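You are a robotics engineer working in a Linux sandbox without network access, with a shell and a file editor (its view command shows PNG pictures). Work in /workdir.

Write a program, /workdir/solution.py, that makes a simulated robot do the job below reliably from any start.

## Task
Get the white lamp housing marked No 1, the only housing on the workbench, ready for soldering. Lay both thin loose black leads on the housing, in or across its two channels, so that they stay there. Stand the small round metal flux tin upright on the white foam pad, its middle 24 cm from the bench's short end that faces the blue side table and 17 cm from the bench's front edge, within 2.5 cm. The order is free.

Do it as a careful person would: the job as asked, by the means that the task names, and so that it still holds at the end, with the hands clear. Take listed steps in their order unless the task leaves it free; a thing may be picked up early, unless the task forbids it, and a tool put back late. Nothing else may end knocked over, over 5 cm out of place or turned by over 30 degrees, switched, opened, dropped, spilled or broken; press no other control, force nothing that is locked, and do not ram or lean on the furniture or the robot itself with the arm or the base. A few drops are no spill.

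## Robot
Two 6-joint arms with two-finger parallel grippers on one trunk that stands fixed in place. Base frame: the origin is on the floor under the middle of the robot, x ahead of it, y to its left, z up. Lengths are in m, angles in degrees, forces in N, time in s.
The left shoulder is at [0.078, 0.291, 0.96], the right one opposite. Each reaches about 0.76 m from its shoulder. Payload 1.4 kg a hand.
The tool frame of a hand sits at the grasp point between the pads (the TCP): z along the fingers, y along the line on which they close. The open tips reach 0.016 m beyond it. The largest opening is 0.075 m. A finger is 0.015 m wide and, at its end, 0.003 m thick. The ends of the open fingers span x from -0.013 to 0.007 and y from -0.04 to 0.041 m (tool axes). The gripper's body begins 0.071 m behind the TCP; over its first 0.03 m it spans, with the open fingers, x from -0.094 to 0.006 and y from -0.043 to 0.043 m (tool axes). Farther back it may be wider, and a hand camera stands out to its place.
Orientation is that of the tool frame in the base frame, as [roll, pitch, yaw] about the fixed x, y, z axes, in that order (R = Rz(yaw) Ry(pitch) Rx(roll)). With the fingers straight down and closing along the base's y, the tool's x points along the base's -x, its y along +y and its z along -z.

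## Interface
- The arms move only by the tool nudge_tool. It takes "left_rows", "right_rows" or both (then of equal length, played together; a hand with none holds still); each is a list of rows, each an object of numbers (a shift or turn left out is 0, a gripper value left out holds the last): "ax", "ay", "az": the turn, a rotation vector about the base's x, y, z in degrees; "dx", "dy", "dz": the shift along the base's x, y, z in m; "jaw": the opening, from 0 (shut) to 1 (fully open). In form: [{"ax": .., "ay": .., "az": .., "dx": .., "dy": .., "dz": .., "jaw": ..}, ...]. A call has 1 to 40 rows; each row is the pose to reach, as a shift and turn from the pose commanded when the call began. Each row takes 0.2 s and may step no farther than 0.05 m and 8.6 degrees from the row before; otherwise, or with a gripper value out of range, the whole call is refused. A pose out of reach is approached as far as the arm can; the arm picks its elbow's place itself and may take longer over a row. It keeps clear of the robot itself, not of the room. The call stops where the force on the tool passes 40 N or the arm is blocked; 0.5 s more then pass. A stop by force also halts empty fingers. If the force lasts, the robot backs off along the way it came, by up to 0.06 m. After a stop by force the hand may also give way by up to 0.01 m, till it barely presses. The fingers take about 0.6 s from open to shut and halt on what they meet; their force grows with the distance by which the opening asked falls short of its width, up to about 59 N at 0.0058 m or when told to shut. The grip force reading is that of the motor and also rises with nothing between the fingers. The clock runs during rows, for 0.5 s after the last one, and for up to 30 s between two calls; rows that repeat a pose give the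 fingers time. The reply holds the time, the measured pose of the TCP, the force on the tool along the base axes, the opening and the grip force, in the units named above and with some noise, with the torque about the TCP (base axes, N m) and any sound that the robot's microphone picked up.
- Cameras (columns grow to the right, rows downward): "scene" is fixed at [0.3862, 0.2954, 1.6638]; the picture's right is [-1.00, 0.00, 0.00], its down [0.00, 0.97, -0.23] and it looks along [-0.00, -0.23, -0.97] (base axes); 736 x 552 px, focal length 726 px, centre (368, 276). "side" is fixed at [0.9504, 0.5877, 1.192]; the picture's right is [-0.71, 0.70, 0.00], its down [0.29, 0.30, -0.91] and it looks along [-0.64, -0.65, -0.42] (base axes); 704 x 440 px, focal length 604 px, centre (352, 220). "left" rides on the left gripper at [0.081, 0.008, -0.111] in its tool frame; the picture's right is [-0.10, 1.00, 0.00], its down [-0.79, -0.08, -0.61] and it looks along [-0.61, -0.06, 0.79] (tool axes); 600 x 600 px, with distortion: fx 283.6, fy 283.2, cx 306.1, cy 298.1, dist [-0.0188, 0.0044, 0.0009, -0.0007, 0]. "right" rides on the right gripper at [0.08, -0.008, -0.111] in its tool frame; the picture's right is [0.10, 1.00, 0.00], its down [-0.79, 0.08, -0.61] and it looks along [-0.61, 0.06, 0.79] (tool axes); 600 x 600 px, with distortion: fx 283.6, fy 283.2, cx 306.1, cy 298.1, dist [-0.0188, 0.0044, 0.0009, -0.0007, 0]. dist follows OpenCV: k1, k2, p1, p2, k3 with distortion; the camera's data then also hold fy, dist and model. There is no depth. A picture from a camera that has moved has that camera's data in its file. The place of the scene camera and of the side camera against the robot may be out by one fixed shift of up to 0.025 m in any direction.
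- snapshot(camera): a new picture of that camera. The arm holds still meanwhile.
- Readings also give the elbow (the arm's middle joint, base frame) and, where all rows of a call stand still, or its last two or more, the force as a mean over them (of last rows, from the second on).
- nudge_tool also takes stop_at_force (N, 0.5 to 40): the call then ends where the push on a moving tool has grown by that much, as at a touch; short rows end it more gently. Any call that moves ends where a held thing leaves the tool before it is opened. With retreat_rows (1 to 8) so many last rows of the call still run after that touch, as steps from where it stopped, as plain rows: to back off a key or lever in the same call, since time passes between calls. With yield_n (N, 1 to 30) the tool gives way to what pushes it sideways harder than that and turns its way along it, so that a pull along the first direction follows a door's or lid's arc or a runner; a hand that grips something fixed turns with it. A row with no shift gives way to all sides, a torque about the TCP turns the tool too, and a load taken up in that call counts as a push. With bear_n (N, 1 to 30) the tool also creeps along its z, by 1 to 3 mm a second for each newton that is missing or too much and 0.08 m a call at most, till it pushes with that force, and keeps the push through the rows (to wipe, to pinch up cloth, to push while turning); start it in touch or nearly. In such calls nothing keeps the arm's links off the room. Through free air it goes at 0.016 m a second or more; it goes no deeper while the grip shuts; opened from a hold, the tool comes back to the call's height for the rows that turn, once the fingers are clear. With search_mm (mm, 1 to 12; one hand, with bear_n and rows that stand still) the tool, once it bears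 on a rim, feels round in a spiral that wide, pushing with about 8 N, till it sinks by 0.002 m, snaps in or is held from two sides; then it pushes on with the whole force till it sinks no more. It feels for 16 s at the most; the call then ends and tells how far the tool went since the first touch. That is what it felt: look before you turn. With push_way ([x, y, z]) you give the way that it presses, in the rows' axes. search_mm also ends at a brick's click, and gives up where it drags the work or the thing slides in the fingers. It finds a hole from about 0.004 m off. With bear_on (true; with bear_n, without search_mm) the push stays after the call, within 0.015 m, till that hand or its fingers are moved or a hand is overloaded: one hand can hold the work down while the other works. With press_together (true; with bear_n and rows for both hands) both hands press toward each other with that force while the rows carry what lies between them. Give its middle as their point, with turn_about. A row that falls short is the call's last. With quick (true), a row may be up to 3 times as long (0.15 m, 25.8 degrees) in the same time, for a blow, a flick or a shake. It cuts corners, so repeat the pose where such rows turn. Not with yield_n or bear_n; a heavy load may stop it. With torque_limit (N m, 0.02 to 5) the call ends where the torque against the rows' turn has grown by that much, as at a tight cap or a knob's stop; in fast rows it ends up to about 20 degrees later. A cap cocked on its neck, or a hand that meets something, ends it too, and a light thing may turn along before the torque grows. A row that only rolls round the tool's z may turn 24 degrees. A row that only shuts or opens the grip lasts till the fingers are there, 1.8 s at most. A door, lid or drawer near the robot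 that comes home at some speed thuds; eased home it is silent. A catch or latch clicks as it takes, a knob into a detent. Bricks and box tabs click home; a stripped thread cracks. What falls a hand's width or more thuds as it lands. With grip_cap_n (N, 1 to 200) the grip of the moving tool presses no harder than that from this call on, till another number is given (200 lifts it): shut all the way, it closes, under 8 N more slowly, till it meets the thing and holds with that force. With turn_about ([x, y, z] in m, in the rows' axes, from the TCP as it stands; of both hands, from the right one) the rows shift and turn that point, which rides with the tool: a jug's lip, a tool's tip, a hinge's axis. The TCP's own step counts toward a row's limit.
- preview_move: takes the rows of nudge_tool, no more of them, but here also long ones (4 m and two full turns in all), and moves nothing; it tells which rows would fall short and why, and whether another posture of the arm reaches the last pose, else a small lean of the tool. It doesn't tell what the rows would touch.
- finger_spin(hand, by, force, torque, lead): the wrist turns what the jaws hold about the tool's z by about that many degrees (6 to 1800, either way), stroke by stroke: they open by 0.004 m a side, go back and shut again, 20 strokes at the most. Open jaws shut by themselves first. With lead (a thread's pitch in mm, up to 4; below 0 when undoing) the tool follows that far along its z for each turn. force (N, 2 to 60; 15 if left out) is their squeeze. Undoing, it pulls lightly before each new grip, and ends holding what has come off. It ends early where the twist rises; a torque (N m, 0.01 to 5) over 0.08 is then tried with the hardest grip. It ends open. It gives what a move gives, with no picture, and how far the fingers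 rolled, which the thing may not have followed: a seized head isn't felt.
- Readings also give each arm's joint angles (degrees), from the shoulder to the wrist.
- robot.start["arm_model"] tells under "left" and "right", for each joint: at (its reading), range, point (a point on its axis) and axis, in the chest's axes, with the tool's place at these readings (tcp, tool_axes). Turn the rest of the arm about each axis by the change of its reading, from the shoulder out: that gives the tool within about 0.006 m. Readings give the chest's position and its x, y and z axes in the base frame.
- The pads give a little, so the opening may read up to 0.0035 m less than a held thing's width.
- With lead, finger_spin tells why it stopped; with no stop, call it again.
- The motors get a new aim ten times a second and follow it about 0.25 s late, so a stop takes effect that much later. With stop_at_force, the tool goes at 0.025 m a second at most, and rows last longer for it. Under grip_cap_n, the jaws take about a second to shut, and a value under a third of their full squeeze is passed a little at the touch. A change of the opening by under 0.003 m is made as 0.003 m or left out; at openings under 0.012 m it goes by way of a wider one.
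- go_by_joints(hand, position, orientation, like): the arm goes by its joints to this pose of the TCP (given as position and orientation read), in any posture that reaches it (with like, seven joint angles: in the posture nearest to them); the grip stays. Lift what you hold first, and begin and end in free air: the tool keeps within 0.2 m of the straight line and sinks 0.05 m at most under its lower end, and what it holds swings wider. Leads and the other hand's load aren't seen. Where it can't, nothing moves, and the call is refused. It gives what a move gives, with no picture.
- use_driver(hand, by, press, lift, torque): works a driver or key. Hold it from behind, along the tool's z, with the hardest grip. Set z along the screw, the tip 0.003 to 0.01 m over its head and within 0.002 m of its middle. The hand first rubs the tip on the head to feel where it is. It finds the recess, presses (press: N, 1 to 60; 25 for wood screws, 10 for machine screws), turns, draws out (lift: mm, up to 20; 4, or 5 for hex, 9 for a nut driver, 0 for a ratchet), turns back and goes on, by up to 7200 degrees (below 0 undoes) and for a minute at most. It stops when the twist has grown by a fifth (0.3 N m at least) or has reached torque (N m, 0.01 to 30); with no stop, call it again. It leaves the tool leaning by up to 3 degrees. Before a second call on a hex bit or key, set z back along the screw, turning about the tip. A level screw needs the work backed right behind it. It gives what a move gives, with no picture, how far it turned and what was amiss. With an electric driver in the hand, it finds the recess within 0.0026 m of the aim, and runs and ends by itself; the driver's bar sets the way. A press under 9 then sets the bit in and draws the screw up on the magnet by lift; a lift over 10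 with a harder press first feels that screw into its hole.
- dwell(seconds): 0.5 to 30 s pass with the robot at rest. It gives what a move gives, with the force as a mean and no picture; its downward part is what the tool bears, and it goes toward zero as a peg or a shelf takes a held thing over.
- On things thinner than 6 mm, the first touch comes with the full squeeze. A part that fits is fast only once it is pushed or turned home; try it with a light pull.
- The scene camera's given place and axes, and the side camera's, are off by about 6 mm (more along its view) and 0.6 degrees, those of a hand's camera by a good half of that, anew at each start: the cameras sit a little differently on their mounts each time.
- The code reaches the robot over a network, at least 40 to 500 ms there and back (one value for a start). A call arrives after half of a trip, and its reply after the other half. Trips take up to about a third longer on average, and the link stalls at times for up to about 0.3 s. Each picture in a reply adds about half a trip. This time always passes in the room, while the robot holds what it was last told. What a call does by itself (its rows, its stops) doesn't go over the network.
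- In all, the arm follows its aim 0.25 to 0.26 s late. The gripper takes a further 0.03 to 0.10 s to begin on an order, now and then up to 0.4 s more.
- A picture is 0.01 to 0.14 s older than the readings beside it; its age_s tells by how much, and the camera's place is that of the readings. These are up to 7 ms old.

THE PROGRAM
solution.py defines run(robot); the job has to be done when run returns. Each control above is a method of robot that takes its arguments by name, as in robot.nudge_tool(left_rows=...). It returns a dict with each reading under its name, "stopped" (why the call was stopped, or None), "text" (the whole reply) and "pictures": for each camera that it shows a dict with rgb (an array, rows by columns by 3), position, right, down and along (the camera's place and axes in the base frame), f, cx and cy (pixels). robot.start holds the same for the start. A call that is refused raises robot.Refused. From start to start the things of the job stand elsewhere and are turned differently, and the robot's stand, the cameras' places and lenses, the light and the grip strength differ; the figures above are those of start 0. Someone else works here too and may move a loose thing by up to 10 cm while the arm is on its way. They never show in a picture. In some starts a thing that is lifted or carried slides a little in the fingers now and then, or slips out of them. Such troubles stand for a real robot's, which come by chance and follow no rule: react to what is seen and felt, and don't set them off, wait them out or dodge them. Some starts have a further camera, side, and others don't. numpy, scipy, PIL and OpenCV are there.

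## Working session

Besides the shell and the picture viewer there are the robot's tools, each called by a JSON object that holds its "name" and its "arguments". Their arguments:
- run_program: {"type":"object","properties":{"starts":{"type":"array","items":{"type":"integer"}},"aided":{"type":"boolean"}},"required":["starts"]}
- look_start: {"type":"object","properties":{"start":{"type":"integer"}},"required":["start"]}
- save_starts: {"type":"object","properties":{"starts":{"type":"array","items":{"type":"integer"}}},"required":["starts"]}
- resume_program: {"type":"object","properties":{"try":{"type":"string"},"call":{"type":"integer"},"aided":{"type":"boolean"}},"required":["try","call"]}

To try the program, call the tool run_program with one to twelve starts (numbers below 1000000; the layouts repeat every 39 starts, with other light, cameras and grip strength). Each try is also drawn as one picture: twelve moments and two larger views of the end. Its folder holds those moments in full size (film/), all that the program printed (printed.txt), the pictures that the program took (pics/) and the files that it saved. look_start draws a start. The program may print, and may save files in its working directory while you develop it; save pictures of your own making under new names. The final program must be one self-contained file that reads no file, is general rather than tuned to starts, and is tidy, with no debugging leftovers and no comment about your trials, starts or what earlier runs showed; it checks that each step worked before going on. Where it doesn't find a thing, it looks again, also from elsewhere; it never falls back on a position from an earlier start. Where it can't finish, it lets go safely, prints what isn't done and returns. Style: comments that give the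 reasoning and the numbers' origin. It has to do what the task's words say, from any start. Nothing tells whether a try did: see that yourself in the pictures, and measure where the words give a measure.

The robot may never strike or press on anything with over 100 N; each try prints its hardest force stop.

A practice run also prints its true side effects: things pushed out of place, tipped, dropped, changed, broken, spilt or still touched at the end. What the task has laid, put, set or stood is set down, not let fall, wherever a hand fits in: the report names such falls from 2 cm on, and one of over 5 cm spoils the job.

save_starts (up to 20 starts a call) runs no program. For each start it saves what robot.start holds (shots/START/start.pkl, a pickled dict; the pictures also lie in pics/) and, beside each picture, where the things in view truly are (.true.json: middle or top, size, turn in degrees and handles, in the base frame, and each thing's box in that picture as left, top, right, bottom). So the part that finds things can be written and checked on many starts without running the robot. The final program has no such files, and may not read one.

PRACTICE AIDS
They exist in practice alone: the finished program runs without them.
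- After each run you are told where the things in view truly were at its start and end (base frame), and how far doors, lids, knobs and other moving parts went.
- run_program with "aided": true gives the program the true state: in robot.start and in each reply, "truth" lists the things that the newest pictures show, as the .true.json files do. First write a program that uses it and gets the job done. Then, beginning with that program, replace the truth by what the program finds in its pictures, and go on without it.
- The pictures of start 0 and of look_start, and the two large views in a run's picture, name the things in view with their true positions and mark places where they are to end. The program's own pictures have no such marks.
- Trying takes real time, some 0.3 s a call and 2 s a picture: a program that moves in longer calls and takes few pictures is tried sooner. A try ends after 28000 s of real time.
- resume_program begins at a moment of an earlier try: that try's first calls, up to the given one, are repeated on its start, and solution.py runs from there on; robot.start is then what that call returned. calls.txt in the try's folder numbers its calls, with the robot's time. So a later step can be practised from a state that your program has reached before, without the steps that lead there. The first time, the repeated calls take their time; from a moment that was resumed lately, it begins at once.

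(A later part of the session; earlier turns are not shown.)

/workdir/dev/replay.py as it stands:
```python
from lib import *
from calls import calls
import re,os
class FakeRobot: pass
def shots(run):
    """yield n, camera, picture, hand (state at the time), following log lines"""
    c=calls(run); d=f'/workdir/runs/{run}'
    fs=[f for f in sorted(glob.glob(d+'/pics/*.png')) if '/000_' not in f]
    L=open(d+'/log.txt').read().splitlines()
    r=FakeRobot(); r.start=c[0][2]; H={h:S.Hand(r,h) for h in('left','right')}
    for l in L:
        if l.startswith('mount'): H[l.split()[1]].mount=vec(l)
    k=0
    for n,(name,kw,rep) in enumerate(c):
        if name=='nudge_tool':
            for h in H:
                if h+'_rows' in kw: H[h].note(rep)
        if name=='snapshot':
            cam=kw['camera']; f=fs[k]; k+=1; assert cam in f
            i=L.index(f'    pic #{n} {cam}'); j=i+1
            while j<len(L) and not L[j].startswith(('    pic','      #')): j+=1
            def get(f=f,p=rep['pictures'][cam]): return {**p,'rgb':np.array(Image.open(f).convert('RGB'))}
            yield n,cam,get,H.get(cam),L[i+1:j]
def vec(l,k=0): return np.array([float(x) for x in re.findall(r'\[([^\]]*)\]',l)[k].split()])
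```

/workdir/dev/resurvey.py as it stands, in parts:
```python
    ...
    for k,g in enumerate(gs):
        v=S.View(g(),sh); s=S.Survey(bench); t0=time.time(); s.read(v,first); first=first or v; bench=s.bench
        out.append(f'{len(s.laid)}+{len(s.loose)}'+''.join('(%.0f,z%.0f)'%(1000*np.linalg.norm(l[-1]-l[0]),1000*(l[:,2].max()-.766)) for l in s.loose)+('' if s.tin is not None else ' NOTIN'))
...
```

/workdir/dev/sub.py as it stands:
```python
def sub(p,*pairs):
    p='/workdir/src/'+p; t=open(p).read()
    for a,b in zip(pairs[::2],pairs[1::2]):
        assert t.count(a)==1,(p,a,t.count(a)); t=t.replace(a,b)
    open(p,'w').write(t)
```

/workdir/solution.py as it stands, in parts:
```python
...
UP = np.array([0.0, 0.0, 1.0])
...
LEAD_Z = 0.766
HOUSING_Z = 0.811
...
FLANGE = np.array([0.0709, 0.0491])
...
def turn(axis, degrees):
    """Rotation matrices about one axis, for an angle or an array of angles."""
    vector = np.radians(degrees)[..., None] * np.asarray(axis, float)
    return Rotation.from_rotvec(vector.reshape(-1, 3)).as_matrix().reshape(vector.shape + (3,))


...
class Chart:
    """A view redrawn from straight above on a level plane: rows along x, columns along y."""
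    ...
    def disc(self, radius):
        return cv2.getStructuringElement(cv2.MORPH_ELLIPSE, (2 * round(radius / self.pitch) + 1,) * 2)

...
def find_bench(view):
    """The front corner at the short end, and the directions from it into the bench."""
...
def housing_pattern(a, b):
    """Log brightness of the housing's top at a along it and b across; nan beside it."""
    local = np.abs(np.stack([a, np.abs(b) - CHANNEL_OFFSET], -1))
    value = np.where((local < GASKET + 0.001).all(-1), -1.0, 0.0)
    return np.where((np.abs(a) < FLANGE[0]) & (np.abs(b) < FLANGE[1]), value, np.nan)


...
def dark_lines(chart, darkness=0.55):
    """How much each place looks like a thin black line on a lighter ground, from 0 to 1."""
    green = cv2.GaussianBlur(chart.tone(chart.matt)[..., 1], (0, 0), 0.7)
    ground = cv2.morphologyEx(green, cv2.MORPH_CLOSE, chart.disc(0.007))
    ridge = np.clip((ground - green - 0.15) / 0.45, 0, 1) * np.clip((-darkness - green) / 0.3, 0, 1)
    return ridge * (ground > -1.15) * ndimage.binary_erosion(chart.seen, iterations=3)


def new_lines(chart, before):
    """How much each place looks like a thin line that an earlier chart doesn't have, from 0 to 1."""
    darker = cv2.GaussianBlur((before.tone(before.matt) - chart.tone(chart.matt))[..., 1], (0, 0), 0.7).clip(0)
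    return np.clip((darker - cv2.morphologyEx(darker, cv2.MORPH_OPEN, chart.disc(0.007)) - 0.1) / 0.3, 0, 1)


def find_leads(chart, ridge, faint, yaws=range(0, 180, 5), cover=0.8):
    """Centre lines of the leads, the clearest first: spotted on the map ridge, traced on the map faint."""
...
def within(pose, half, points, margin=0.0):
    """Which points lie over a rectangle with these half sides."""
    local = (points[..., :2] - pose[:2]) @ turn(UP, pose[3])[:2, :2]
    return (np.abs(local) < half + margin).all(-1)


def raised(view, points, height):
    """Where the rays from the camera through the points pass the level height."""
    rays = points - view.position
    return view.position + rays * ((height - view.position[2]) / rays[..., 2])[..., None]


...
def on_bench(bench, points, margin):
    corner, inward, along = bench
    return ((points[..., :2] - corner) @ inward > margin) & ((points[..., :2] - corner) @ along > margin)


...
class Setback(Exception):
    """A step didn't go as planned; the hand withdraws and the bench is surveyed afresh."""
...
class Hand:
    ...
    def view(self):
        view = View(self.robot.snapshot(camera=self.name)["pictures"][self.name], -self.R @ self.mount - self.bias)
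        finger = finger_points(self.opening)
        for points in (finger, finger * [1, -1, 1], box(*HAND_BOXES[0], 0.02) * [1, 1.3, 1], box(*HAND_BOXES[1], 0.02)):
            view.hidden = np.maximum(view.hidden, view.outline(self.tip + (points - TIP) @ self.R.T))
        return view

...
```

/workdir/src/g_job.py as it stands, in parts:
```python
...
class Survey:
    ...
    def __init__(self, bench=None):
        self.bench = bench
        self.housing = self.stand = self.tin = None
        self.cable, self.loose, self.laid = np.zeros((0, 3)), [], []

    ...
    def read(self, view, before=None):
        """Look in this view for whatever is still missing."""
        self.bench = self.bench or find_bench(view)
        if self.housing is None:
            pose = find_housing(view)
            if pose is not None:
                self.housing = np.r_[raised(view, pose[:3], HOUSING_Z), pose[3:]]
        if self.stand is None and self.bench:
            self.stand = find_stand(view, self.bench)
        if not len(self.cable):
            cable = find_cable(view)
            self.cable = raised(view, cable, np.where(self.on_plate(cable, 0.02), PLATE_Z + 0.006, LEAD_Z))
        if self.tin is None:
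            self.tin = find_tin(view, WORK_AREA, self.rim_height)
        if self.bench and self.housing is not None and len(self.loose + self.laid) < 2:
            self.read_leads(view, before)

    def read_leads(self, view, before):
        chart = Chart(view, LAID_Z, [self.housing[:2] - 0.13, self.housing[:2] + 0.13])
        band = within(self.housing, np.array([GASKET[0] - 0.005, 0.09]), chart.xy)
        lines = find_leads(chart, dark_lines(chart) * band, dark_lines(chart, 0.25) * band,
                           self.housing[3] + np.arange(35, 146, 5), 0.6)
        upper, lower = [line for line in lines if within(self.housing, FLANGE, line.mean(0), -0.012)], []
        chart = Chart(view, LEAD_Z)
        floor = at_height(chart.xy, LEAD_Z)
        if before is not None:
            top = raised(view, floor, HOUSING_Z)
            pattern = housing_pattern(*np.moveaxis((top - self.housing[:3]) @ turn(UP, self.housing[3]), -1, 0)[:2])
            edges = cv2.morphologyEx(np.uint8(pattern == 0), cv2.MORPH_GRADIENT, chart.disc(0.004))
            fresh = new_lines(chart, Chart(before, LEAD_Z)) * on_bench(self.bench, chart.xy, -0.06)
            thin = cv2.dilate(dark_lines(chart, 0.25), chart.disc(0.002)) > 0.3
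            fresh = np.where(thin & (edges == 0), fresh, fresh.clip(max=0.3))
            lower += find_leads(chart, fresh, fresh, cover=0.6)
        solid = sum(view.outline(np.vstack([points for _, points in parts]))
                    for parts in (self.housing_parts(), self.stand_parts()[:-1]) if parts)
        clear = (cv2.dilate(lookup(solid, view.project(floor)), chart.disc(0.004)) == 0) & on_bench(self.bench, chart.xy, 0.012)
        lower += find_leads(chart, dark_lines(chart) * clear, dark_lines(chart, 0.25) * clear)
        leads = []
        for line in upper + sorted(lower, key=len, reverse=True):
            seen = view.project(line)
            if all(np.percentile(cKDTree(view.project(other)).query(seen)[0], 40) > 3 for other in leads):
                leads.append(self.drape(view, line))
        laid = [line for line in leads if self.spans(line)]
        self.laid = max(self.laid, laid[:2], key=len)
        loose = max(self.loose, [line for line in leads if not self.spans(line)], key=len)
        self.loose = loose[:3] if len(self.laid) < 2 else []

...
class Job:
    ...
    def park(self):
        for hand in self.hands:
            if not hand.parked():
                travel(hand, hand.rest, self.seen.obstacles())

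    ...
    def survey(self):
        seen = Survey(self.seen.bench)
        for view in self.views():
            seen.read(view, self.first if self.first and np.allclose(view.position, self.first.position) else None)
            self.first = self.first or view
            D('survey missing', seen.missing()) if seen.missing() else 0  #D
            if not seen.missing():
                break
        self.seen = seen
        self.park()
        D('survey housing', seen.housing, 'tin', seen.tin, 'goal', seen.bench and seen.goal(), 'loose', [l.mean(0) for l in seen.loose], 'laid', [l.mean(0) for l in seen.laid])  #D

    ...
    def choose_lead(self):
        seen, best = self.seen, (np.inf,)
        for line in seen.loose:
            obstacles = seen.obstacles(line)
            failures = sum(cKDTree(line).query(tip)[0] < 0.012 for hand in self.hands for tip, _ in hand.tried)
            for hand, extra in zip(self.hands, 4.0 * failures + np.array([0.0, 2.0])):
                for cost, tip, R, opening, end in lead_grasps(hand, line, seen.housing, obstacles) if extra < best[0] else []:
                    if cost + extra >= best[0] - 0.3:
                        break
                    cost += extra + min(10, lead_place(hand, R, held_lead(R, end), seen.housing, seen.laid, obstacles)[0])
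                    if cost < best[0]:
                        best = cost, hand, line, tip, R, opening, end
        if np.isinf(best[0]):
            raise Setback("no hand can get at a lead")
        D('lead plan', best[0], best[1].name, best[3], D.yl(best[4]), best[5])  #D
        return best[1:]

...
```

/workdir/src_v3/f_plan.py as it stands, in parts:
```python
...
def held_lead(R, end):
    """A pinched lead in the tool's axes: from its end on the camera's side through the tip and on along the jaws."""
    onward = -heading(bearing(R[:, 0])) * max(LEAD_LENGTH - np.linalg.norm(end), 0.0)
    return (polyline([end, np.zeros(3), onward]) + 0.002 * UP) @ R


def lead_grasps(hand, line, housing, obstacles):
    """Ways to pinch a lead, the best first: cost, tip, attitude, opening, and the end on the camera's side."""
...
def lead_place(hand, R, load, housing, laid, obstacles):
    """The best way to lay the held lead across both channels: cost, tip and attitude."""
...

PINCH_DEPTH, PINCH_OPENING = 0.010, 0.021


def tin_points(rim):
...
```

```bash
cd /workdir && tail -42 /tmp/bash_jobs.1000/10c38a2ffee9/stdout | cut -c1-175 | tail -36; python3 dev/resurvey.py '017_start105' 4,6,10,11
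```

```text
2 [ 0.05 -0.05] [] l(2, 31)>-8 e94,55 c0.7 l(11, 38)>-8 e58,51 c0.6 Tr1(48, 49)>33 [ 0.   -0.03] Tl-1(-42, 31)>-42 [0. 0.] 9s
3 [0. 0.] [] l(-31, 17)>2 e88,58 c0.3 l(-15, 24)>2 e80,54 c0.2 Tr1(48, 49)>33 [ 0.   -0.03] Tl-1(-96, 19)>-96 [0. 0.] 13s
4 [0. 0.] [] l(-93, 17)>2 e81,57 c0.3 l(10, 24)>2 e61,53 c0.3 r(90, 17)>2 e114,89 c1.9 Tr1(66, 49)>51 [0. 0.] 26s
5 [-0.05  0.05] [] l(7, 17)>2 e109,78 c0.0 l(-2, 17)>2 e91,88 c0.0 Tl-1(-42, 34)>-42 [0. 0.] 13s
6 [0. 0.] [] l(8, 17)>1 e61,58 c0.3 l(78, 24)>1 e89,54 c0.2 no hand can get at a lead 9s
7 [-0.05  0.05] [] l(12, 17)>2 e74,78 c0.0 l(4, 24)>2 e71,99 c0.0 Tl-1(-42, 34)>-42 [0. 0.] 11s
8 [0.05 0.  ] [] l(6, 31)>2 e84,64 c0.3 l(-13, 31)>-8 e80,59 c0.3 Tr1(48, 49)>33 [-0.03 -0.03] Tl-1(-36, 28)>-36 [0. 0.] 12s
9 [0.05 0.05] [] l(5, 24)>1 e66,53 c0.2 l(16, 24)>1 e53,72 c0.0 Tr1(48, 49)>33 [-0.06 -0.06] Tl-1(-42, 22)>-42 [0. 0.] 11s
10 [ 0.05 -0.05] [] l(-67, 38)>1 e53,57 c0.3 l(49, 31)>1 e66,52 c2.2 Tr1(42, 49)>27 [ 0.   -0.03] Tl-1(-42, 31)>-42 [0. 0.] 14s
11 [0. 0.] [] l(71, 17)>2 e85,58 c0.3 l(0, 24)>2 e72,54 c0.2 Tr1(48, 49)>48 [0. 0.] 9s
12 [-0.05  0.05] [] l(-75, 17)>2 e86,77 c0.0 l(17, 17)>2 e81,88 c0.0 Tl-1(-42, 34)>-42 [0. 0.] 10s
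14 [0.05 0.  ] [] l(-17, 31)>2 e99,64 c0.3 l(8, 31)>-8 e69,53 c0.5 Tr1(48, 49)>48 [-0.06  0.  ] Tl1(18, 22)>18 [0. 0.] 13s
15 [0.05 0.05] [] l(-85, 24)>1 e73,53 c0.2 l(16, 38)>1 e47,92 c0.0 Tr1(48, 49)>33 [-0.06 -0.06] Tl1(24, 22)>24 [0. 0.] 9s
16 [0.05 0.  ] [] l(16, 31)>2 e88,64 c0.3 l(-30, 31)>-8 e82,53 c0.5 Tr1(54, 49)>39 [-0.03 -0.03] Tl1(12, 25)>12 [0. 0.] 14s
17 [0. 0.] [] l(-57, 17)>2 e67,58 c0.3 l(-63, 38)>2 e52,78 c0.0 Tr1(48, 49)>48 [0. 0.] 9s
18 [0. 0.] [] l(-57, 17)>2 e75,58 c0.3 l(-7, 24)>2 e69,53 c0.2 Tr1(48, 49)>48 [0. 0.] 10s
19 [-0.05  0.05] ["the iron's stand"] l(4, 17)>2 e80,78 c0.0 l(-49, 17)>2 e107,88 c0.0 Tl1(-60, 37)>-60 [0. 0.] 11s
20 [0.   0.05] [] l(16, 17)>1 e74,61 c0.0 l(-17, 17)>1 e66,74 c0.0 Tl-1(-60, 37)>-60 [0. 0.] 11s
21 [0. 0.] ['a lead'] l(-20, 24)>1 e53,58 c0.0 Tr1(42, 49)>27 [ 0.   -0.03] Tl1(36, 19)>36 [0. 0.] 13s
22 [0.05 0.  ] [] l(-51, 31)>2 e84,64 c0.3 l(15, 31)>-8 e68,53 c0.5 Tr1(48, 49)>48 [-0.06  0.  ] Tl-1(-48, 22)>-48 [0. 0.] 17s
23 [ 0.05 -0.05] [] l(-21, 31)>-9 e82,55 c0.7 l(24, 38)>-9 e50,52 c0.6 Tr1(48, 49)>33 [ 0.   -0.03] Tl1(0, 31)>0 [0. 0.] 14s
24 [0.05 0.05] [] l(-4, 24)>2 e80,53 c0.2 l(-34, 38)>2 e54,92 c0.0 Tr1(48, 49)>33 [-0.06 -0.06] Tl1(24, 22)>24 [0. 0.] 16s
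25 [-0.05  0.05] [] l(-32, 17)>1 e100,78 c0.0 l(-2, 17)>1 e83,88 c0.0 Tl-1(-42, 34)>-42 [0. 0.] 13s
26 [0. 0.] [] l(-39, 17)>2 e76,58 c0.3 l(-72, 38)>2 e55,76 c0.0 Tr1(36, 49)>51 [0. 0.] 10s
27 [0. 0.] [] l(2, 17)>2 e88,58 c0.3 l(2, 24)>2 e69,54 c0.2 Tr1(36, 49)>51 [0. 0.] 10s
28 [0. 0.] [] l(-52, 17)>2 e74,58 c0.3 l(23, 38)>2 e62,83 c0.0 Tr1(36, 49)>51 [0. 0.] 10s
29 [0.   0.05] [] l(17, 17)>2 e79,61 c0.0 l(-17, 17)>2 e73,74 c0.0 Tl-1(-60, 37)>-60 [0. 0.] 10s
30 [0. 0.] [] l(-36, 17)>1 e79,58 c0.3 l(-2, 24)>1 e58,58 c0.0 Tr1(48, 49)>48 [0. 0.] 9s
31 [0.   0.05] [] l(78, 17)>1 e92,61 c0.0 l(-16, 17)>1 e72,74 c0.0 Tl-1(-60, 37)>-60 [0. 0.] 7s
32 [0. 0.] [] l(-26, 17)>2 e75,58 c0.3 l(15, 24)>2 e79,54 c0.2 Tr1(36, 49)>36 [ 0.   -0.03] Tl-1(-90, 19)>-90 [0. 0.] 12s
33 [0.05 0.  ] [] l(43, 31)>2 e77,64 c0.3 l(13, 31)>-8 e77,53 c0.5 Tr1(48, 49)>48 [-0.06  0.  ] Tl1(12, 22)>12 [0. 0.] 12s
34 [0.05 0.  ] [] l(7, 31)>2 e71,64 c0.3 l(-23, 31)>-8 e89,53 c0.5 Tr1(48, 49)>48 [-0.06  0.  ] Tl-1(-60, 22)>-45 [0. 0.] 10s
35 [ 0.05 -0.05] [] l(-53, 31)>-8 e57,55 c0.7 l(-29, 38)>-8 e62,51 c0.7 Tr1(48, 49)>33 [ 0.   -0.03] Tl-1(-42, 31)>-42 [0. 0.] 11s
36 [ 0.05 -0.05] [] l(-37, 31)>-8 e69,55 c0.7 l(5, 38)>-8 e100,51 c0.6 Tr1(48, 49)>33 [ 0.   -0.03] Tl-1(-42, 31)>-42 [0. 0.] 12s
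37 [0. 0.] [] l(-2, 17)>2 e81,58 c0.3 l(5, 24)>2 e97,53 c0.3 Tr1(48, 49)>48 [0. 0.] 8s
38 [ 0.05 -0.05] [] l(-29, 31)>-8 e82,55 c0.7 l(19, 38)>-8 e54,51 c0.7 Tr1(48, 49)>33 [ 0.   -0.03] Tl-1(-42, 31)>-42 [0. 0.] 11s
017_start105 0+2(139,z0)(126,z0) 0+2(139,z0)(102,z0) 1+1(100,z0) 1+0 1+1(88,z0) 1+1(88,z0) 1+1(92,z0) 1+1(92,z0) 1+1(88,z0) 1+1(92,z0) 2+0 1+1(84,z0) 8.0s
```

View /workdir/view/a.png

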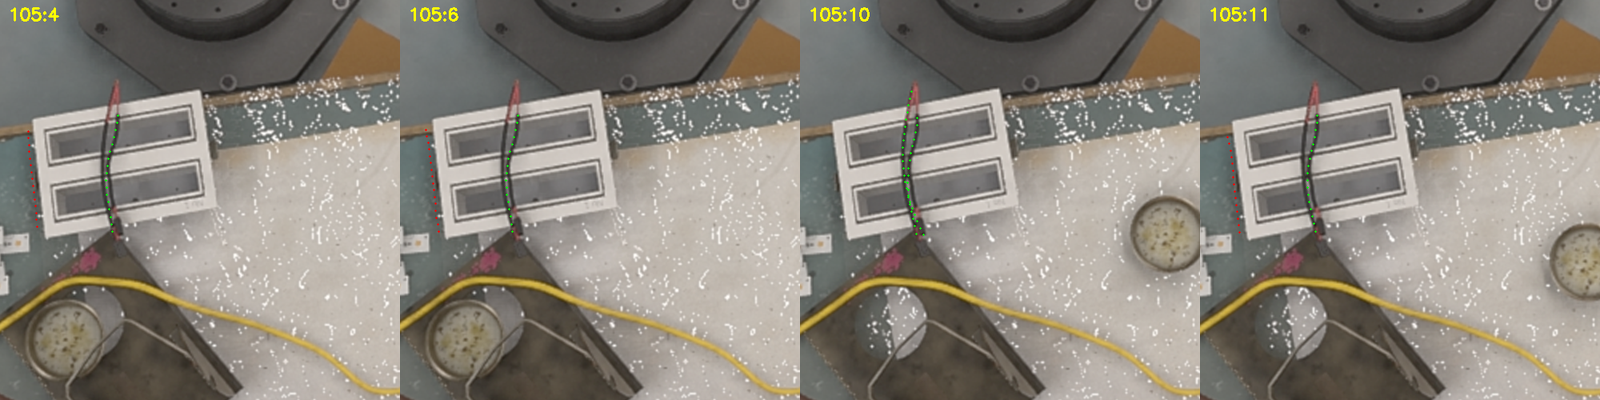

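```bash
cd /workdir && python3 - <<'E'
import sys; sys.path.insert(0,'dev')
from sub import sub
sub('g_job.py',
"""        if before is not None:
            top = raised(view, floor, HOUSING_Z)
            pattern = housing_pattern(*np.moveaxis((top - self.housing[:3]) @ turn(UP, self.housing[3]), -1, 0)[:2])
            edges = cv2.morphologyEx(np.uint8(pattern == 0), cv2.MORPH_GRADIENT, chart.disc(0.004))
            fresh = new_lines(chart, Chart(before, LEAD_Z)) * on_bench(self.bench, chart.xy, -0.06)
            thin = cv2.dilate(dark_lines(chart, 0.25), chart.disc(0.002)) > 0.3
            fresh = np.where(thin & (edges == 0), fresh, fresh.clip(max=0.3))
            lower += find_leads(chart, fresh, fresh, cover=0.6)
""",
"""        if before and before.housing is not None and np.allclose(view.position, before.view.position):
            top = raised(view, floor, HOUSING_Z)
            pattern = housing_pattern(*np.moveaxis((top - self.housing[:3]) @ turn(UP, self.housing[3]), -1, 0)[:2])
            edges = cv2.morphologyEx(np.uint8(pattern == 0), cv2.MORPH_GRADIENT, chart.disc(0.003)) > 0
            bared = within(before.housing, FLANGE, top, 0.003) & np.isnan(pattern)
            fresh = new_lines(chart, Chart(before.view, LEAD_Z)) * on_bench(self.bench, chart.xy, -0.06)
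            fresh = np.where(edges | bared, fresh.clip(max=0.3), fresh)
            lower += find_leads(chart, fresh, fresh, cover=0.6)
""",
"""        self.housing = self.stand = self.tin = None
""","""        self.view = self.housing = self.stand = self.tin = None
""",
"""        self.bench = self.bench or find_bench(view)
""","""        self.view, self.bench = self.view or view, self.bench or find_bench(view)
""",
"""            seen.read(view, self.first if self.first and np.allclose(view.position, self.first.position) else None)
            self.first = self.first or view
""","""            seen.read(view, self.first)
""",
"""        self.seen = seen
        self.park()
""","""        self.seen, self.first = seen, self.first or seen
        self.park()
""",
"""        seen, best = self.seen, (np.inf,)
        for line in seen.loose:
            obstacles = seen.obstacles(line)
            failures = sum(cKDTree(line).query(tip)[0] < 0.012 for hand in self.hands for tip, _ in hand.tried)
            for hand, extra in zip(self.hands, 4.0 * failures + np.array([0.0, 2.0])):
                for cost, tip, R, opening, end in lead_grasps(hand, line, seen.housing, obstacles) if extra < best[0] else []:
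                    if cost + extra >= best[0] - 0.3:
                        break
                    cost += extra + min(10, lead_place(hand, R, held_lead(R, end), seen.housing, seen.laid, obstacles)[0])
                    if cost < best[0]:
                        best = cost, hand, line, tip, R, opening, end
        if np.isinf(best[0]):
            raise Setback("no hand can get at a lead")
""",
"""        def doubt(line):
            failures = sum(cKDTree(line).query(tip)[0] < 0.012 for hand in self.hands for tip, _ in hand.tried)
            return 0.025 * failures - np.linalg.norm(line[-1] - line[0])

        plans = filter(None, (lead_plan(self.hands, line, self.seen) for line in sorted(self.seen.loose, key=doubt)))
        best = min(itertools.islice(plans, 2 - len(self.seen.laid)), key=lambda plan: plan[0], default=None)
        if best is None:
            raise Setback("no hand can get at a lead")
""")
sub('f_plan.py',"""

PINCH_DEPTH, PINCH_OPENING""","""

def lead_plan(hands, line, seen):
    \"\"\"The pinch that is best for both picking and laying: cost, hand, line and the grasp's figures; or None.\"\"\"
    obstacles, best = seen.obstacles(line), (np.inf,)
    for hand, extra in zip(hands, (0.0, 2.0)):
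        for cost, tip, R, opening, end in lead_grasps(hand, line, seen.housing, obstacles) if extra < best[0] else []:
            if cost + extra >= best[0] - 0.3:
                break
            cost += extra + min(10, lead_place(hand, R, held_lead(R, end), seen.housing, seen.laid, obstacles)[0])
            if cost < best[0]:
                best = cost, hand, line, tip, R, opening, end
    return best if np.isfinite(best[0]) else None


PINCH_DEPTH, PINCH_OPENING""")
t=open('dev/resurvey.py').read().replace("first=first or v;","first=first or s;"); open('dev/resurvey.py','w').write(t)
E
python3 dev/build.py && python3 dev/resurvey.py '017_start105,017_start112,017_start113,016_start105' && echo "D.drops={'lead':[(0.5,0.85),(0,0),(0.75,1.0)],'tin':[(0.1,0.9)]}" >> solution.py
```

```text
1280 lines
016_start105 0+2(137,z0)(124,z0) 1+1(139,z0) 1+1(110,z0) 1+1(107,z49) 1+1(107,z49) 3.7s
017_start105 0+2(139,z0)(126,z0) 0+2(139,z0)(104,z0) 1+1(100,z0) 1+0 1+2(122,z49)(116,z49) 1+2(120,z49)(116,z49) 1+2(122,z49)(120,z49) 1+2(122,z49)(116,z49) 1+2(122,z49)(116,z49) 1+2(122,z49)(116,z49) 1+1(120,z49) 1+1(120,z49) 3.1s
017_start112 0+2(137,z0)(126,z0) 0+2(141,z0)(118,z0) 0+2(97,z49)(138,z0) 1+2(137,z0)(118,z49) 1+2(137,z0)(106,z49) 1+2(137,z0)(118,z49) 1+2(138,z0)(118,z49) 1+2(137,z0)(118,z49) 1+2(137,z0)(118,z49) 1+2(137,z0)(118,z49) 1+2(138,z0)(118,z49) 1+2(136,z0)(118,z49) 6.6s
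017_start113 0+2(138,z0)(127,z0) 0+2(131,z0)(127,z0) 1+1(133,z0) 1+0 1+0 1+0 1+0 1+0 1+0 1+0 1+0 1+1(121,z49) 4.8s
```

{"name": "run_program", "arguments": {"starts": [111,112,113,114,115,116,117,118]}}

```text
start 111: the program ran to its end; ended at 426 s after 169 calls; force stops 0; side effects: none; picture: runs/018_start111/film.png
truly, at the start (base frame, m): connector lead middle [0.554, 0.109, 0.767], turned 42.0 degrees; lamp housing middle [0.494, -0.05, 0.786], turned -88.0 degrees; connector lead middle [0.585, 0.253, 0.764], turned 46.0 degrees; flux tin middle [0.632, -0.109, 0.783], turned -70.0 degrees; white foam pad top [0.61, 0.21, 0.762], turned -90.0 degrees; soldering iron plug middle [0.509, 0.2, 0.665], turned -90.0 degrees; led strip middle [0.493, -0.23, 0.761], turned -90.0 degrees; led strip middle [0.502, -0.26, 0.763], turned 94.0 degrees; led strip middle [0.528, -0.222, 0.762], turned -91.0 degrees; led strip middle [0.537, -0.217, 0.766], turned -90.0 degrees; led strip middle [0.542, -0.196, 0.761], turned 87.0 degrees; led strip middle [0.511, -0.261, 0.764], turned -88.0 degrees; led strip middle [0.528, -0.248, 0.766], turned -90.0 degrees; led strip middle [0.553, -0.222, 0.763], turned 89.0 degrees; led strip middle [0.566, -0.219, 0.761], turned -90.0 degrees; soldering iron cord middle [0.653, 0.172, 0.652]
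truly, at the end (base frame, m): connector lead middle [0.483, -0.028, 0.811], turned 25.0 degrees; lamp housing middle [0.488, -0.046, 0.786], turned -89.0 degrees; connector lead middle [0.506, -0.05, 0.852], turned -2.0 degrees; flux tin middle [0.62, -0.101, 0.781], turned -66.0 degrees; white foam pad top [0.61, 0.21, 0.762], turned -90.0 degrees; board offcut middle [0.499, -0.451, 0.761], turned 173.0 degrees; board offcut middle [0.522, -0.469, 0.761], turned -96.0 degrees; board offcut middle [0.531, -0.487, 0.761], turned -124.0 degrees; board offcut middle [0.523, -0.373, 0.761], turned -176.0 degrees; insulation scrap middle [0.509, -0.338, 0.761], turned -107.0 degrees; wire stripper handle middle [0.547, -0.389, 0.765], turned to -0.0 degrees (shut 38.0, open 0.0); insulation scrap middle [0.524, -0.353, 0.761], turned -92.0 degrees; led strip panel middle [0.586, -0.586, 0.761], turned -95.0 degrees; insulation scrap middle [0.528, -0.346, 0.761], turned -70.0 degrees
truly, parts that move: wire stripper handle turns from 38 (shut) to 0 (open) degrees: -0 at the start, -0 to -0 on the way, -0 at the end
Setback: forced drop lead 0.59
Setback: the fingers didn't close on a lead
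Setback: forced drop lead 0.88
Setback: the thing slipped from the fingers
Setback: the tin isn't where it was
Setback: the tin isn't where it was
Setback: the tin isn't where it was
Setback: the fingers didn't close on the tin's wall
Setback: the tin isn't where it was
Setback: the fingers didn't close on the tin's wall
Not done: the tin isn't seen at its place on the pad

start 112: the program ran to its end; ended at 349 s after 206 calls; force stops 0; side effects: connector lead was let fall 5 cm into its place; picture: runs/018_start112/film.png
truly, at the start (base frame, m): connector lead middle [0.536, 0.103, 0.767], turned 3.0 degrees; lamp housing middle [0.494, -0.05, 0.786], turned -88.0 degrees; connector lead middle [0.606, 0.231, 0.764], turned -172.0 degrees; flux tin middle [0.632, -0.109, 0.783], turned -70.0 degrees; white foam pad top [0.61, 0.21, 0.762], turned -90.0 degrees; led strip middle [0.493, -0.23, 0.761], turned -90.0 degrees; led strip middle [0.528, -0.222, 0.762], turned -91.0 degrees; led strip middle [0.502, -0.26, 0.763], turned 94.0 degrees; led strip middle [0.542, -0.196, 0.761], turned 87.0 degrees; led strip middle [0.537, -0.217, 0.766], turned -90.0 degrees; led strip middle [0.511, -0.261, 0.764], turned -88.0 degrees; led strip middle [0.528, -0.248, 0.766], turned -90.0 degrees; led strip middle [0.553, -0.221, 0.763], turned 89.0 degrees; soldering iron plug middle [0.509, 0.2, 0.665], turned -90.0 degrees; led strip middle [0.566, -0.219, 0.761], turned -90.0 degrees; led strip middle [0.568, -0.231, 0.765], turned 106.0 degrees
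truly, at the end (base frame, m): connector lead middle [0.508, -0.038, 0.812], turned 27.0 degrees; lamp housing middle [0.493, -0.055, 0.786], turned -91.0 degrees; connector lead middle [0.495, -0.068, 0.811], turned -177.0 degrees; flux tin middle [0.614, 0.16, 0.773], turned -80.0 degrees; white foam pad top [0.61, 0.21, 0.762], turned -90.0 degrees; board offcut middle [0.499, -0.451, 0.761], turned 173.0 degrees; board offcut middle [0.522, -0.469, 0.761], turned -96.0 degrees; board offcut middle [0.531, -0.487, 0.761], turned -124.0 degrees; board offcut middle [0.523, -0.373, 0.761], turned -176.0 degrees; insulation scrap middle [0.509, -0.338, 0.761], turned -107.0 degrees; wire stripper handle middle [0.547, -0.389, 0.765], turned to -0.0 degrees (shut 38.0, open 0.0); insulation scrap middle [0.524, -0.353, 0.761], turned -92.0 degrees; insulation scrap middle [0.528, -0.346, 0.761], turned -70.0 degrees; led strip panel middle [0.586, -0.586, 0.761], turned -95.0 degrees
truly, parts that move: wire stripper handle turns from 38 (shut) to 0 (open) degrees: -0 at the start, -0 to -0 on the way, -0 at the end; housing carton front flap turns from 0 (shut) to 130 (open) degrees: -0 at the start, -0 to -0 on the way, -0 at the end
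Setback: forced drop lead 0.73
Setback: the fingers didn't close on a lead
Setback: forced drop lead 0.89
Setback: forced drop tin 0.73
Setback: the fingers didn't close on a lead
Done: both leads lie on the housing and the tin stands at its place.

start 113: the program ran to its end; ended at 252 s after 120 calls; force stops 0; side effects: connector lead was let fall 3 cm into its place; picture: runs/018_start113/film.png
truly, at the start (base frame, m): connector lead middle [0.631, 0.063, 0.769], turned -1.0 degrees; lamp housing middle [0.494, -0.1, 0.786], turned -88.0 degrees; connector lead middle [0.627, 0.206, 0.764], turned 134.0 degrees; flux tin middle [0.632, -0.159, 0.783], turned -70.0 degrees; white foam pad top [0.61, 0.16, 0.762], turned -90.0 degrees; led strip middle [0.493, -0.28, 0.761], turned -90.0 degrees; soldering iron plug middle [0.509, 0.15, 0.665], turned -90.0 degrees; led strip middle [0.502, -0.31, 0.763], turned 94.0 degrees; led strip middle [0.528, -0.272, 0.762], turned -91.0 degrees; led strip middle [0.537, -0.267, 0.766], turned -90.0 degrees; led strip middle [0.542, -0.246, 0.761], turned 87.0 degrees; led strip middle [0.511, -0.311, 0.764], turned -88.0 degrees; soldering iron switch middle [0.509, 0.05, 0.669], turned to 11.0 degrees (shut -11.0, open 11.0); led strip middle [0.528, -0.298, 0.766], turned -90.0 degrees; led strip middle [0.552, -0.272, 0.763], turned 89.0 degrees; led strip middle [0.566, -0.269, 0.761], turned -90.0 degrees
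truly, at the end (base frame, m): connector lead middle [0.516, -0.094, 0.814], turned 20.0 degrees; lamp housing middle [0.494, -0.1, 0.786], turned -88.0 degrees; connector lead middle [0.498, -0.073, 0.811], turned -179.0 degrees; flux tin middle [0.615, 0.112, 0.773], turned -72.0 degrees; white foam pad top [0.61, 0.16, 0.762], turned -90.0 degrees; board offcut middle [0.499, -0.501, 0.761], turned 173.0 degrees; board offcut middle [0.522, -0.519, 0.761], turned -96.0 degrees; board offcut middle [0.531, -0.537, 0.761], turned -124.0 degrees; board offcut middle [0.523, -0.423, 0.761], turned -176.0 degrees; wire stripper handle middle [0.547, -0.439, 0.765], turned to -0.0 degrees (shut 38.0, open 0.0); insulation scrap middle [0.555, -0.408, 0.761], turned -58.0 degrees; led strip middle [0.502, -0.31, 0.763], turned 94.0 degrees; insulation scrap middle [0.558, -0.404, 0.761], turned -39.0 degrees; led strip middle [0.511, -0.311, 0.764], turned -88.0 degrees; led strip middle [0.493, -0.28, 0.761], turned -90.0 degrees; led strip panel middle [0.586, -0.636, 0.761], turned -95.0 degrees
truly, parts that move: soldering iron switch turns from -11 (shut) to 11 (open) degrees: 11 at the start, 11 to 11 on the way, 11 at the end; wire stripper handle turns from 38 (shut) to 0 (open) degrees: -0 at the start, -0 to -0 on the way, -0 at the end; housing carton front flap turns from 0 (shut) to 130 (open) degrees: -0 at the start, -0 to -0 on the way, -0 at the end
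Setback: forced drop lead 0.62
Setback: forced drop lead 0.80
Setback: forced drop tin 0.57
Done: both leads lie on the housing and the tin stands at its place.

start 114: the program ran to its end; ended at 186 s after 99 calls; force stops 0; side effects: connector lead was let fall 5 cm into its place; picture: runs/018_start114/film.png
truly, at the start (base frame, m): connector lead middle [0.576, 0.053, 0.767], turned 172.0 degrees; lamp housing middle [0.494, -0.1, 0.786], turned -88.0 degrees; connector lead middle [0.567, 0.172, 0.764], turned 2.0 degrees; flux tin middle [0.632, -0.159, 0.783], turned -70.0 degrees; white foam pad top [0.61, 0.16, 0.762], turned -90.0 degrees; led strip middle [0.493, -0.28, 0.761], turned -90.0 degrees; soldering iron plug middle [0.509, 0.15, 0.665], turned -90.0 degrees; led strip middle [0.542, -0.246, 0.761], turned 87.0 degrees; led strip middle [0.528, -0.272, 0.762], turned -91.0 degrees; led strip middle [0.537, -0.267, 0.766], turned -90.0 degrees; led strip middle [0.502, -0.31, 0.763], turned 94.0 degrees; led strip middle [0.511, -0.311, 0.764], turned -88.0 degrees; led strip middle [0.528, -0.298, 0.766], turned -90.0 degrees; led strip middle [0.552, -0.272, 0.763], turned 89.0 degrees; led strip middle [0.566, -0.269, 0.761], turned -90.0 degrees; led strip middle [0.576, -0.266, 0.763], turned -92.0 degrees
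truly, at the end (base frame, m): connector lead middle [0.531, -0.049, 0.803], turned -139.0 degrees; lamp housing middle [0.494, -0.1, 0.786], turned -88.0 degrees; connector lead middle [0.498, -0.095, 0.81], turned -9.0 degrees; flux tin middle [0.615, 0.116, 0.773], turned -87.0 degrees; white foam pad top [0.61, 0.16, 0.762], turned -90.0 degrees; board offcut middle [0.499, -0.501, 0.761], turned 173.0 degrees; board offcut middle [0.522, -0.519, 0.761], turned -96.0 degrees; board offcut middle [0.531, -0.537, 0.761], turned -124.0 degrees; board offcut middle [0.523, -0.423, 0.761], turned -176.0 degrees; wire stripper handle middle [0.547, -0.439, 0.765], turned to -0.0 degrees (shut 38.0, open 0.0); led strip middle [0.502, -0.31, 0.763], turned 94.0 degrees
truly, parts that move: wire stripper handle turns from 38 (shut) to 0 (open) degrees: -0 at the start, -0 to -0 on the way, -0 at the end; housing carton front flap turns from 0 (shut) to 130 (open) degrees: -0 at the start, -0 to -0 on the way, -0 at the end
Setback: forced drop lead 0.66
Setback: forced drop tin 0.82
Done: both leads lie on the housing and the tin stands at its place.

start 115: the program ran to its end; ended at 183 s after 99 calls; force stops 0; side effects: connector lead was let fall 2 cm into its place; picture: runs/018_start115/film.png
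truly, at the start (base frame, m): connector lead middle [0.498, 0.169, 0.767], turned 33.0 degrees; lamp housing middle [0.444, -0.05, 0.786], turned -88.0 degrees; connector lead middle [0.501, 0.122, 0.764], turned 0.0 degrees; flux tin middle [0.582, -0.109, 0.783], turned -70.0 degrees; white foam pad top [0.56, 0.21, 0.762], turned -90.0 degrees; led strip middle [0.443, -0.23, 0.761], turned -90.0 degrees; led strip middle [0.452, -0.26, 0.763], turned 94.0 degrees; led strip middle [0.478, -0.222, 0.762], turned -91.0 degrees; led strip middle [0.487, -0.217, 0.766], turned -90.0 degrees; led strip middle [0.492, -0.196, 0.761], turned 87.0 degrees; led strip middle [0.461, -0.261, 0.764], turned -88.0 degrees; led strip middle [0.478, -0.248, 0.766], turned -90.0 degrees; led strip middle [0.503, -0.222, 0.763], turned 89.0 degrees; led strip middle [0.516, -0.219, 0.761], turned -90.0 degrees; led strip middle [0.518, -0.231, 0.765], turned 106.0 degrees; led strip middle [0.526, -0.216, 0.763], turned -92.0 degrees
truly, at the end (base frame, m): connector lead middle [0.439, -0.027, 0.81], turned 30.0 degrees; lamp housing middle [0.444, -0.05, 0.786], turned -88.0 degrees; connector lead middle [0.466, 0.002, 0.807], turned 0.0 degrees; flux tin middle [0.566, 0.168, 0.773], turned -59.0 degrees; white foam pad top [0.56, 0.21, 0.762], turned -90.0 degrees; board offcut middle [0.449, -0.451, 0.761], turned 173.0 degrees; board offcut middle [0.472, -0.469, 0.761], turned -96.0 degrees; board offcut middle [0.481, -0.487, 0.761], turned -124.0 degrees; board offcut middle [0.473, -0.373, 0.761], turned -176.0 degrees; wire stripper handle middle [0.497, -0.389, 0.765], turned to -0.0 degrees (shut 38.0, open 0.0); insulation scrap middle [0.459, -0.338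, 0.761], turned -107.0 degrees; led strip panel middle [0.536, -0.586, 0.761], turned -95.0 degrees; insulation scrap middle [0.478, -0.346, 0.761], turned -70.0 degrees; tip thermometer middle [0.505, -0.745, 0.775], turned -90.0 degrees; led strip middle [0.452, -0.26, 0.763], turned 94.0 degrees; led strip middle [0.461, -0.261, 0.764], turned -88.0 degrees
truly, parts that move: wire stripper handle turns from 38 (shut) to 0 (open) degrees: -0 at the start, -0 to -0 on the way, -0 at the end; housing carton front flap turns from 0 (shut) to 130 (open) degrees: -0 at the start, -0 to -0 on the way, -0 at the end
Setback: forced drop lead 0.72
Setback: forced drop tin 0.61
Done: both leads lie on the housing and the tin stands at its place.

start 116: the program ran to its end; ended at 495 s after 221 calls; force stops 0; side effects: lamp housing was pushed out of place; flux tin was dropped, not set down; flux tin was let fall 7 cm into its place; picture: runs/018_start116/film.png
truly, at the start (base frame, m): connector lead middle [0.539, 0.041, 0.767], turned -1.0 degrees; lamp housing middle [0.494, -0.1, 0.786], turned -88.0 degrees; connector lead middle [0.626, 0.142, 0.764], turned -125.0 degrees; flux tin middle [0.632, -0.159, 0.783], turned -70.0 degrees; white foam pad top [0.61, 0.16, 0.762], turned -90.0 degrees; led strip middle [0.493, -0.28, 0.761], turned -90.0 degrees; soldering iron plug middle [0.509, 0.15, 0.665], turned -90.0 degrees; led strip middle [0.542, -0.246, 0.761], turned 87.0 degrees; led strip middle [0.528, -0.272, 0.762], turned -91.0 degrees; led strip middle [0.537, -0.267, 0.766], turned -90.0 degrees; led strip middle [0.502, -0.31, 0.763], turned 94.0 degrees; led strip middle [0.511, -0.311, 0.764], turned -88.0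 degrees; led strip middle [0.528, -0.298, 0.766], turned -90.0 degrees; led strip middle [0.552, -0.272, 0.763], turned 89.0 degrees; led strip middle [0.566, -0.269, 0.761], turned -90.0 degrees; led strip middle [0.576, -0.266, 0.763], turned -92.0 degrees
truly, at the end (base frame, m): connector lead middle [0.521, -0.053, 0.813], turned -17.0 degrees; lamp housing middle [0.472, -0.09, 0.786], turned -127.0 degrees; connector lead middle [0.463, -0.088, 0.81], turned 150.0 degrees; flux tin middle [0.61, -0.05, 0.782], turned -49.0 degrees; white foam pad top [0.61, 0.16, 0.762], turned -90.0 degrees; board offcut middle [0.499, -0.501, 0.761], turned 173.0 degrees; board offcut middle [0.522, -0.519, 0.761], turned -96.0 degrees; board offcut middle [0.531, -0.537, 0.761], turned -124.0 degrees; board offcut middle [0.523, -0.423, 0.761], turned -176.0 degrees; wire stripper handle middle [0.547, -0.439, 0.765], turned to -0.0 degrees (shut 38.0, open 0.0); led strip middle [0.502, -0.31, 0.763], turned 94.0 degrees
truly, parts that move: wire stripper handle turns from 38 (shut) to 0 (open) degrees: -0 at the start, -0 to -0 on the way, -0 at the end; housing carton front flap turns from 0 (shut) to 130 (open) degrees: -0 at the start, -0 to -0 on the way, -0 at the end
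Setback: forced drop lead 0.68
Setback: the fingers didn't close on a lead
Setback: the fingers didn't close on a lead
Setback: the lead isn't where it was
Setback: the lead isn't where it was
Setback: the lead isn't where it was
Setback: the fingers didn't close on a lead
Setback: the fingers didn't close on a lead
Setback: forced drop tin 0.30
Setback: the tin isn't where it was
Setback: the tin isn't where it was
Setback: the tin isn't where it was
Setback: the tin isn't where it was
Setback: the tin isn't where it was
Setback: the tin isn't where it was
Not done: the tin isn't seen at its place on the pad

start 117: the program ran to its end; ended at 168 s after 100 calls; force stops 0; side effects: connector lead was let fall 4 cm into its place; picture: runs/018_start117/film.png
truly, at the start (base frame, m): connector lead middle [0.565, 0.125, 0.767], turned 47.0 degrees; lamp housing middle [0.444, -0.05, 0.786], turned -88.0 degrees; connector lead middle [0.558, 0.222, 0.764], turned -4.0 degrees; flux tin middle [0.582, -0.109, 0.783], turned -70.0 degrees; white foam pad top [0.56, 0.21, 0.762], turned -90.0 degrees; led strip middle [0.443, -0.23, 0.761], turned -90.0 degrees; led strip middle [0.478, -0.222, 0.762], turned -91.0 degrees; led strip middle [0.452, -0.26, 0.763], turned 94.0 degrees; led strip middle [0.487, -0.217, 0.766], turned -90.0 degrees; led strip middle [0.492, -0.196, 0.761], turned 87.0 degrees; led strip middle [0.461, -0.261, 0.764], turned -88.0 degrees; led strip middle [0.478, -0.248, 0.766], turned -90.0 degrees; led strip middle [0.503, -0.222, 0.763], turned 89.0 degrees; led strip middle [0.516, -0.219, 0.761], turned -90.0 degrees; led strip middle [0.518, -0.231, 0.765], turned 106.0 degrees; led strip middle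 [0.526, -0.216, 0.763], turned -92.0 degrees
truly, at the end (base frame, m): connector lead middle [0.441, -0.029, 0.812], turned 29.0 degrees; lamp housing middle [0.444, -0.05, 0.786], turned -88.0 degrees; connector lead middle [0.473, -0.001, 0.804], turned 2.0 degrees; flux tin middle [0.569, 0.159, 0.773], turned -78.0 degrees; white foam pad top [0.56, 0.21, 0.762], turned -90.0 degrees; board offcut middle [0.449, -0.451, 0.761], turned 173.0 degrees; board offcut middle [0.472, -0.469, 0.761], turned -96.0 degrees; board offcut middle [0.481, -0.487, 0.761], turned -124.0 degrees; board offcut middle [0.473, -0.373, 0.761], turned -176.0 degrees; wire stripper handle middle [0.497, -0.389, 0.765], turned to -0.0 degrees (shut 38.0, open 0.0); insulation scrap middle [0.459, -0.338, 0.761], turned -107.0 degrees; led strip panel middle [0.536, -0.586, 0.761], turned -95.0 degrees; insulation scrap middle [0.478, -0.346, 0.761], turned -70.0 degrees; tip thermometer middle [0.505, -0.745, 0.775], turned -90.0 degrees; led strip middle [0.452, -0.26, 0.763], turned 94.0 degrees
truly, parts that move: wire stripper handle turns from 38 (shut) to 0 (open) degrees: -0 at the start, -0 to -0 on the way, -0 at the end; housing carton front flap turns from 0 (shut) to 130 (open) degrees: -0 at the start, -0 to -0 on the way, -0 at the end
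Setback: forced drop lead 0.83
Setback: forced drop tin 0.62
Done: both leads lie on the housing and the tin stands at its place.

start 118: the program ran to its end; ended at 173 s after 81 calls; force stops 0; side effects: flux tin was let fall 3 cm into its place; picture: runs/018_start118/film.png
truly, at the start (base frame, m): connector lead middle [0.538, 0.107, 0.767], turned 42.0 degrees; lamp housing middle [0.444, -0.05, 0.786], turned -88.0 degrees; connector lead middle [0.64, 0.186, 0.764], turned -179.0 degrees; flux tin middle [0.582, -0.109, 0.783], turned -70.0 degrees; white foam pad top [0.56, 0.21, 0.762], turned -90.0 degrees; led strip middle [0.443, -0.23, 0.761], turned -90.0 degrees; led strip middle [0.478, -0.222, 0.762], turned -91.0 degrees; led strip middle [0.492, -0.196, 0.761], turned 87.0 degrees; led strip middle [0.487, -0.217, 0.766], turned -90.0 degrees; led strip middle [0.452, -0.26, 0.763], turned 94.0 degrees; led strip middle [0.461, -0.261, 0.764], turned -88.0 degrees; led strip middle [0.478, -0.248, 0.766], turned -90.0 degrees; led strip middle [0.503, -0.222, 0.763], turned 89.0 degrees; led strip middle [0.516, -0.219, 0.761], turned -90.0 degrees; led strip middle [0.518, -0.231, 0.765], turned 106.0 degrees; led strip middle [0.526, -0.216, 0.763], turned -92.0 degrees
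truly, at the end (base frame, m): connector lead middle [0.465, 0.003, 0.854], turned 32.0 degrees; lamp housing middle [0.444, -0.05, 0.786], turned -88.0 degrees; connector lead middle [0.447, -0.06, 0.811], turned -168.0 degrees; flux tin middle [0.599, -0.037, 0.841], turned -82.0 degrees; white foam pad top [0.56, 0.21, 0.762], turned -90.0 degrees; board offcut middle [0.449, -0.451, 0.761], turned 173.0 degrees; board offcut middle [0.472, -0.469, 0.761], turned -96.0 degrees; board offcut middle [0.481, -0.487, 0.761], turned -124.0 degrees; board offcut middle [0.473, -0.373, 0.761], turned -176.0 degrees; wire stripper handle middle [0.497, -0.389, 0.765], turned to -0.0 degrees (shut 38.0, open 0.0); insulation scrap middle [0.459, -0.338, 0.761], turned -107.0 degrees; led strip panel middle [0.536, -0.586, 0.761], turned -95.0 degrees; insulation scrap middle [0.478, -0.346, 0.761], turned -70.0 degrees; tip thermometer middle [0.505, -0.745, 0.775], turned -90.0 degrees; led strip middle [0.452, -0.26, 0.763], turned 94.0 degrees; led strip middle [0.461, -0.261, 0.764], turned -88.0 degrees
truly, parts that move: wire stripper handle turns from 38 (shut) to 0 (open) degrees: -0 at the start, -0 to -0 on the way, -0 at the end; housing carton front flap turns from 0 (shut) to 130 (open) degrees: -0 at the start, -0 to -0 on the way, -0 at the end
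Setback: forced drop lead 0.73
Setback: forced drop tin 0.32
Setback: no hand can get at the tin
Setback: no hand can get at the tin
Setback: no hand can get at the tin
Setback: no hand can get at the tin
Setback: no hand can get at the tin
Setback: no hand can get at the tin
Not done: the tin isn't seen at its place on the pad
```

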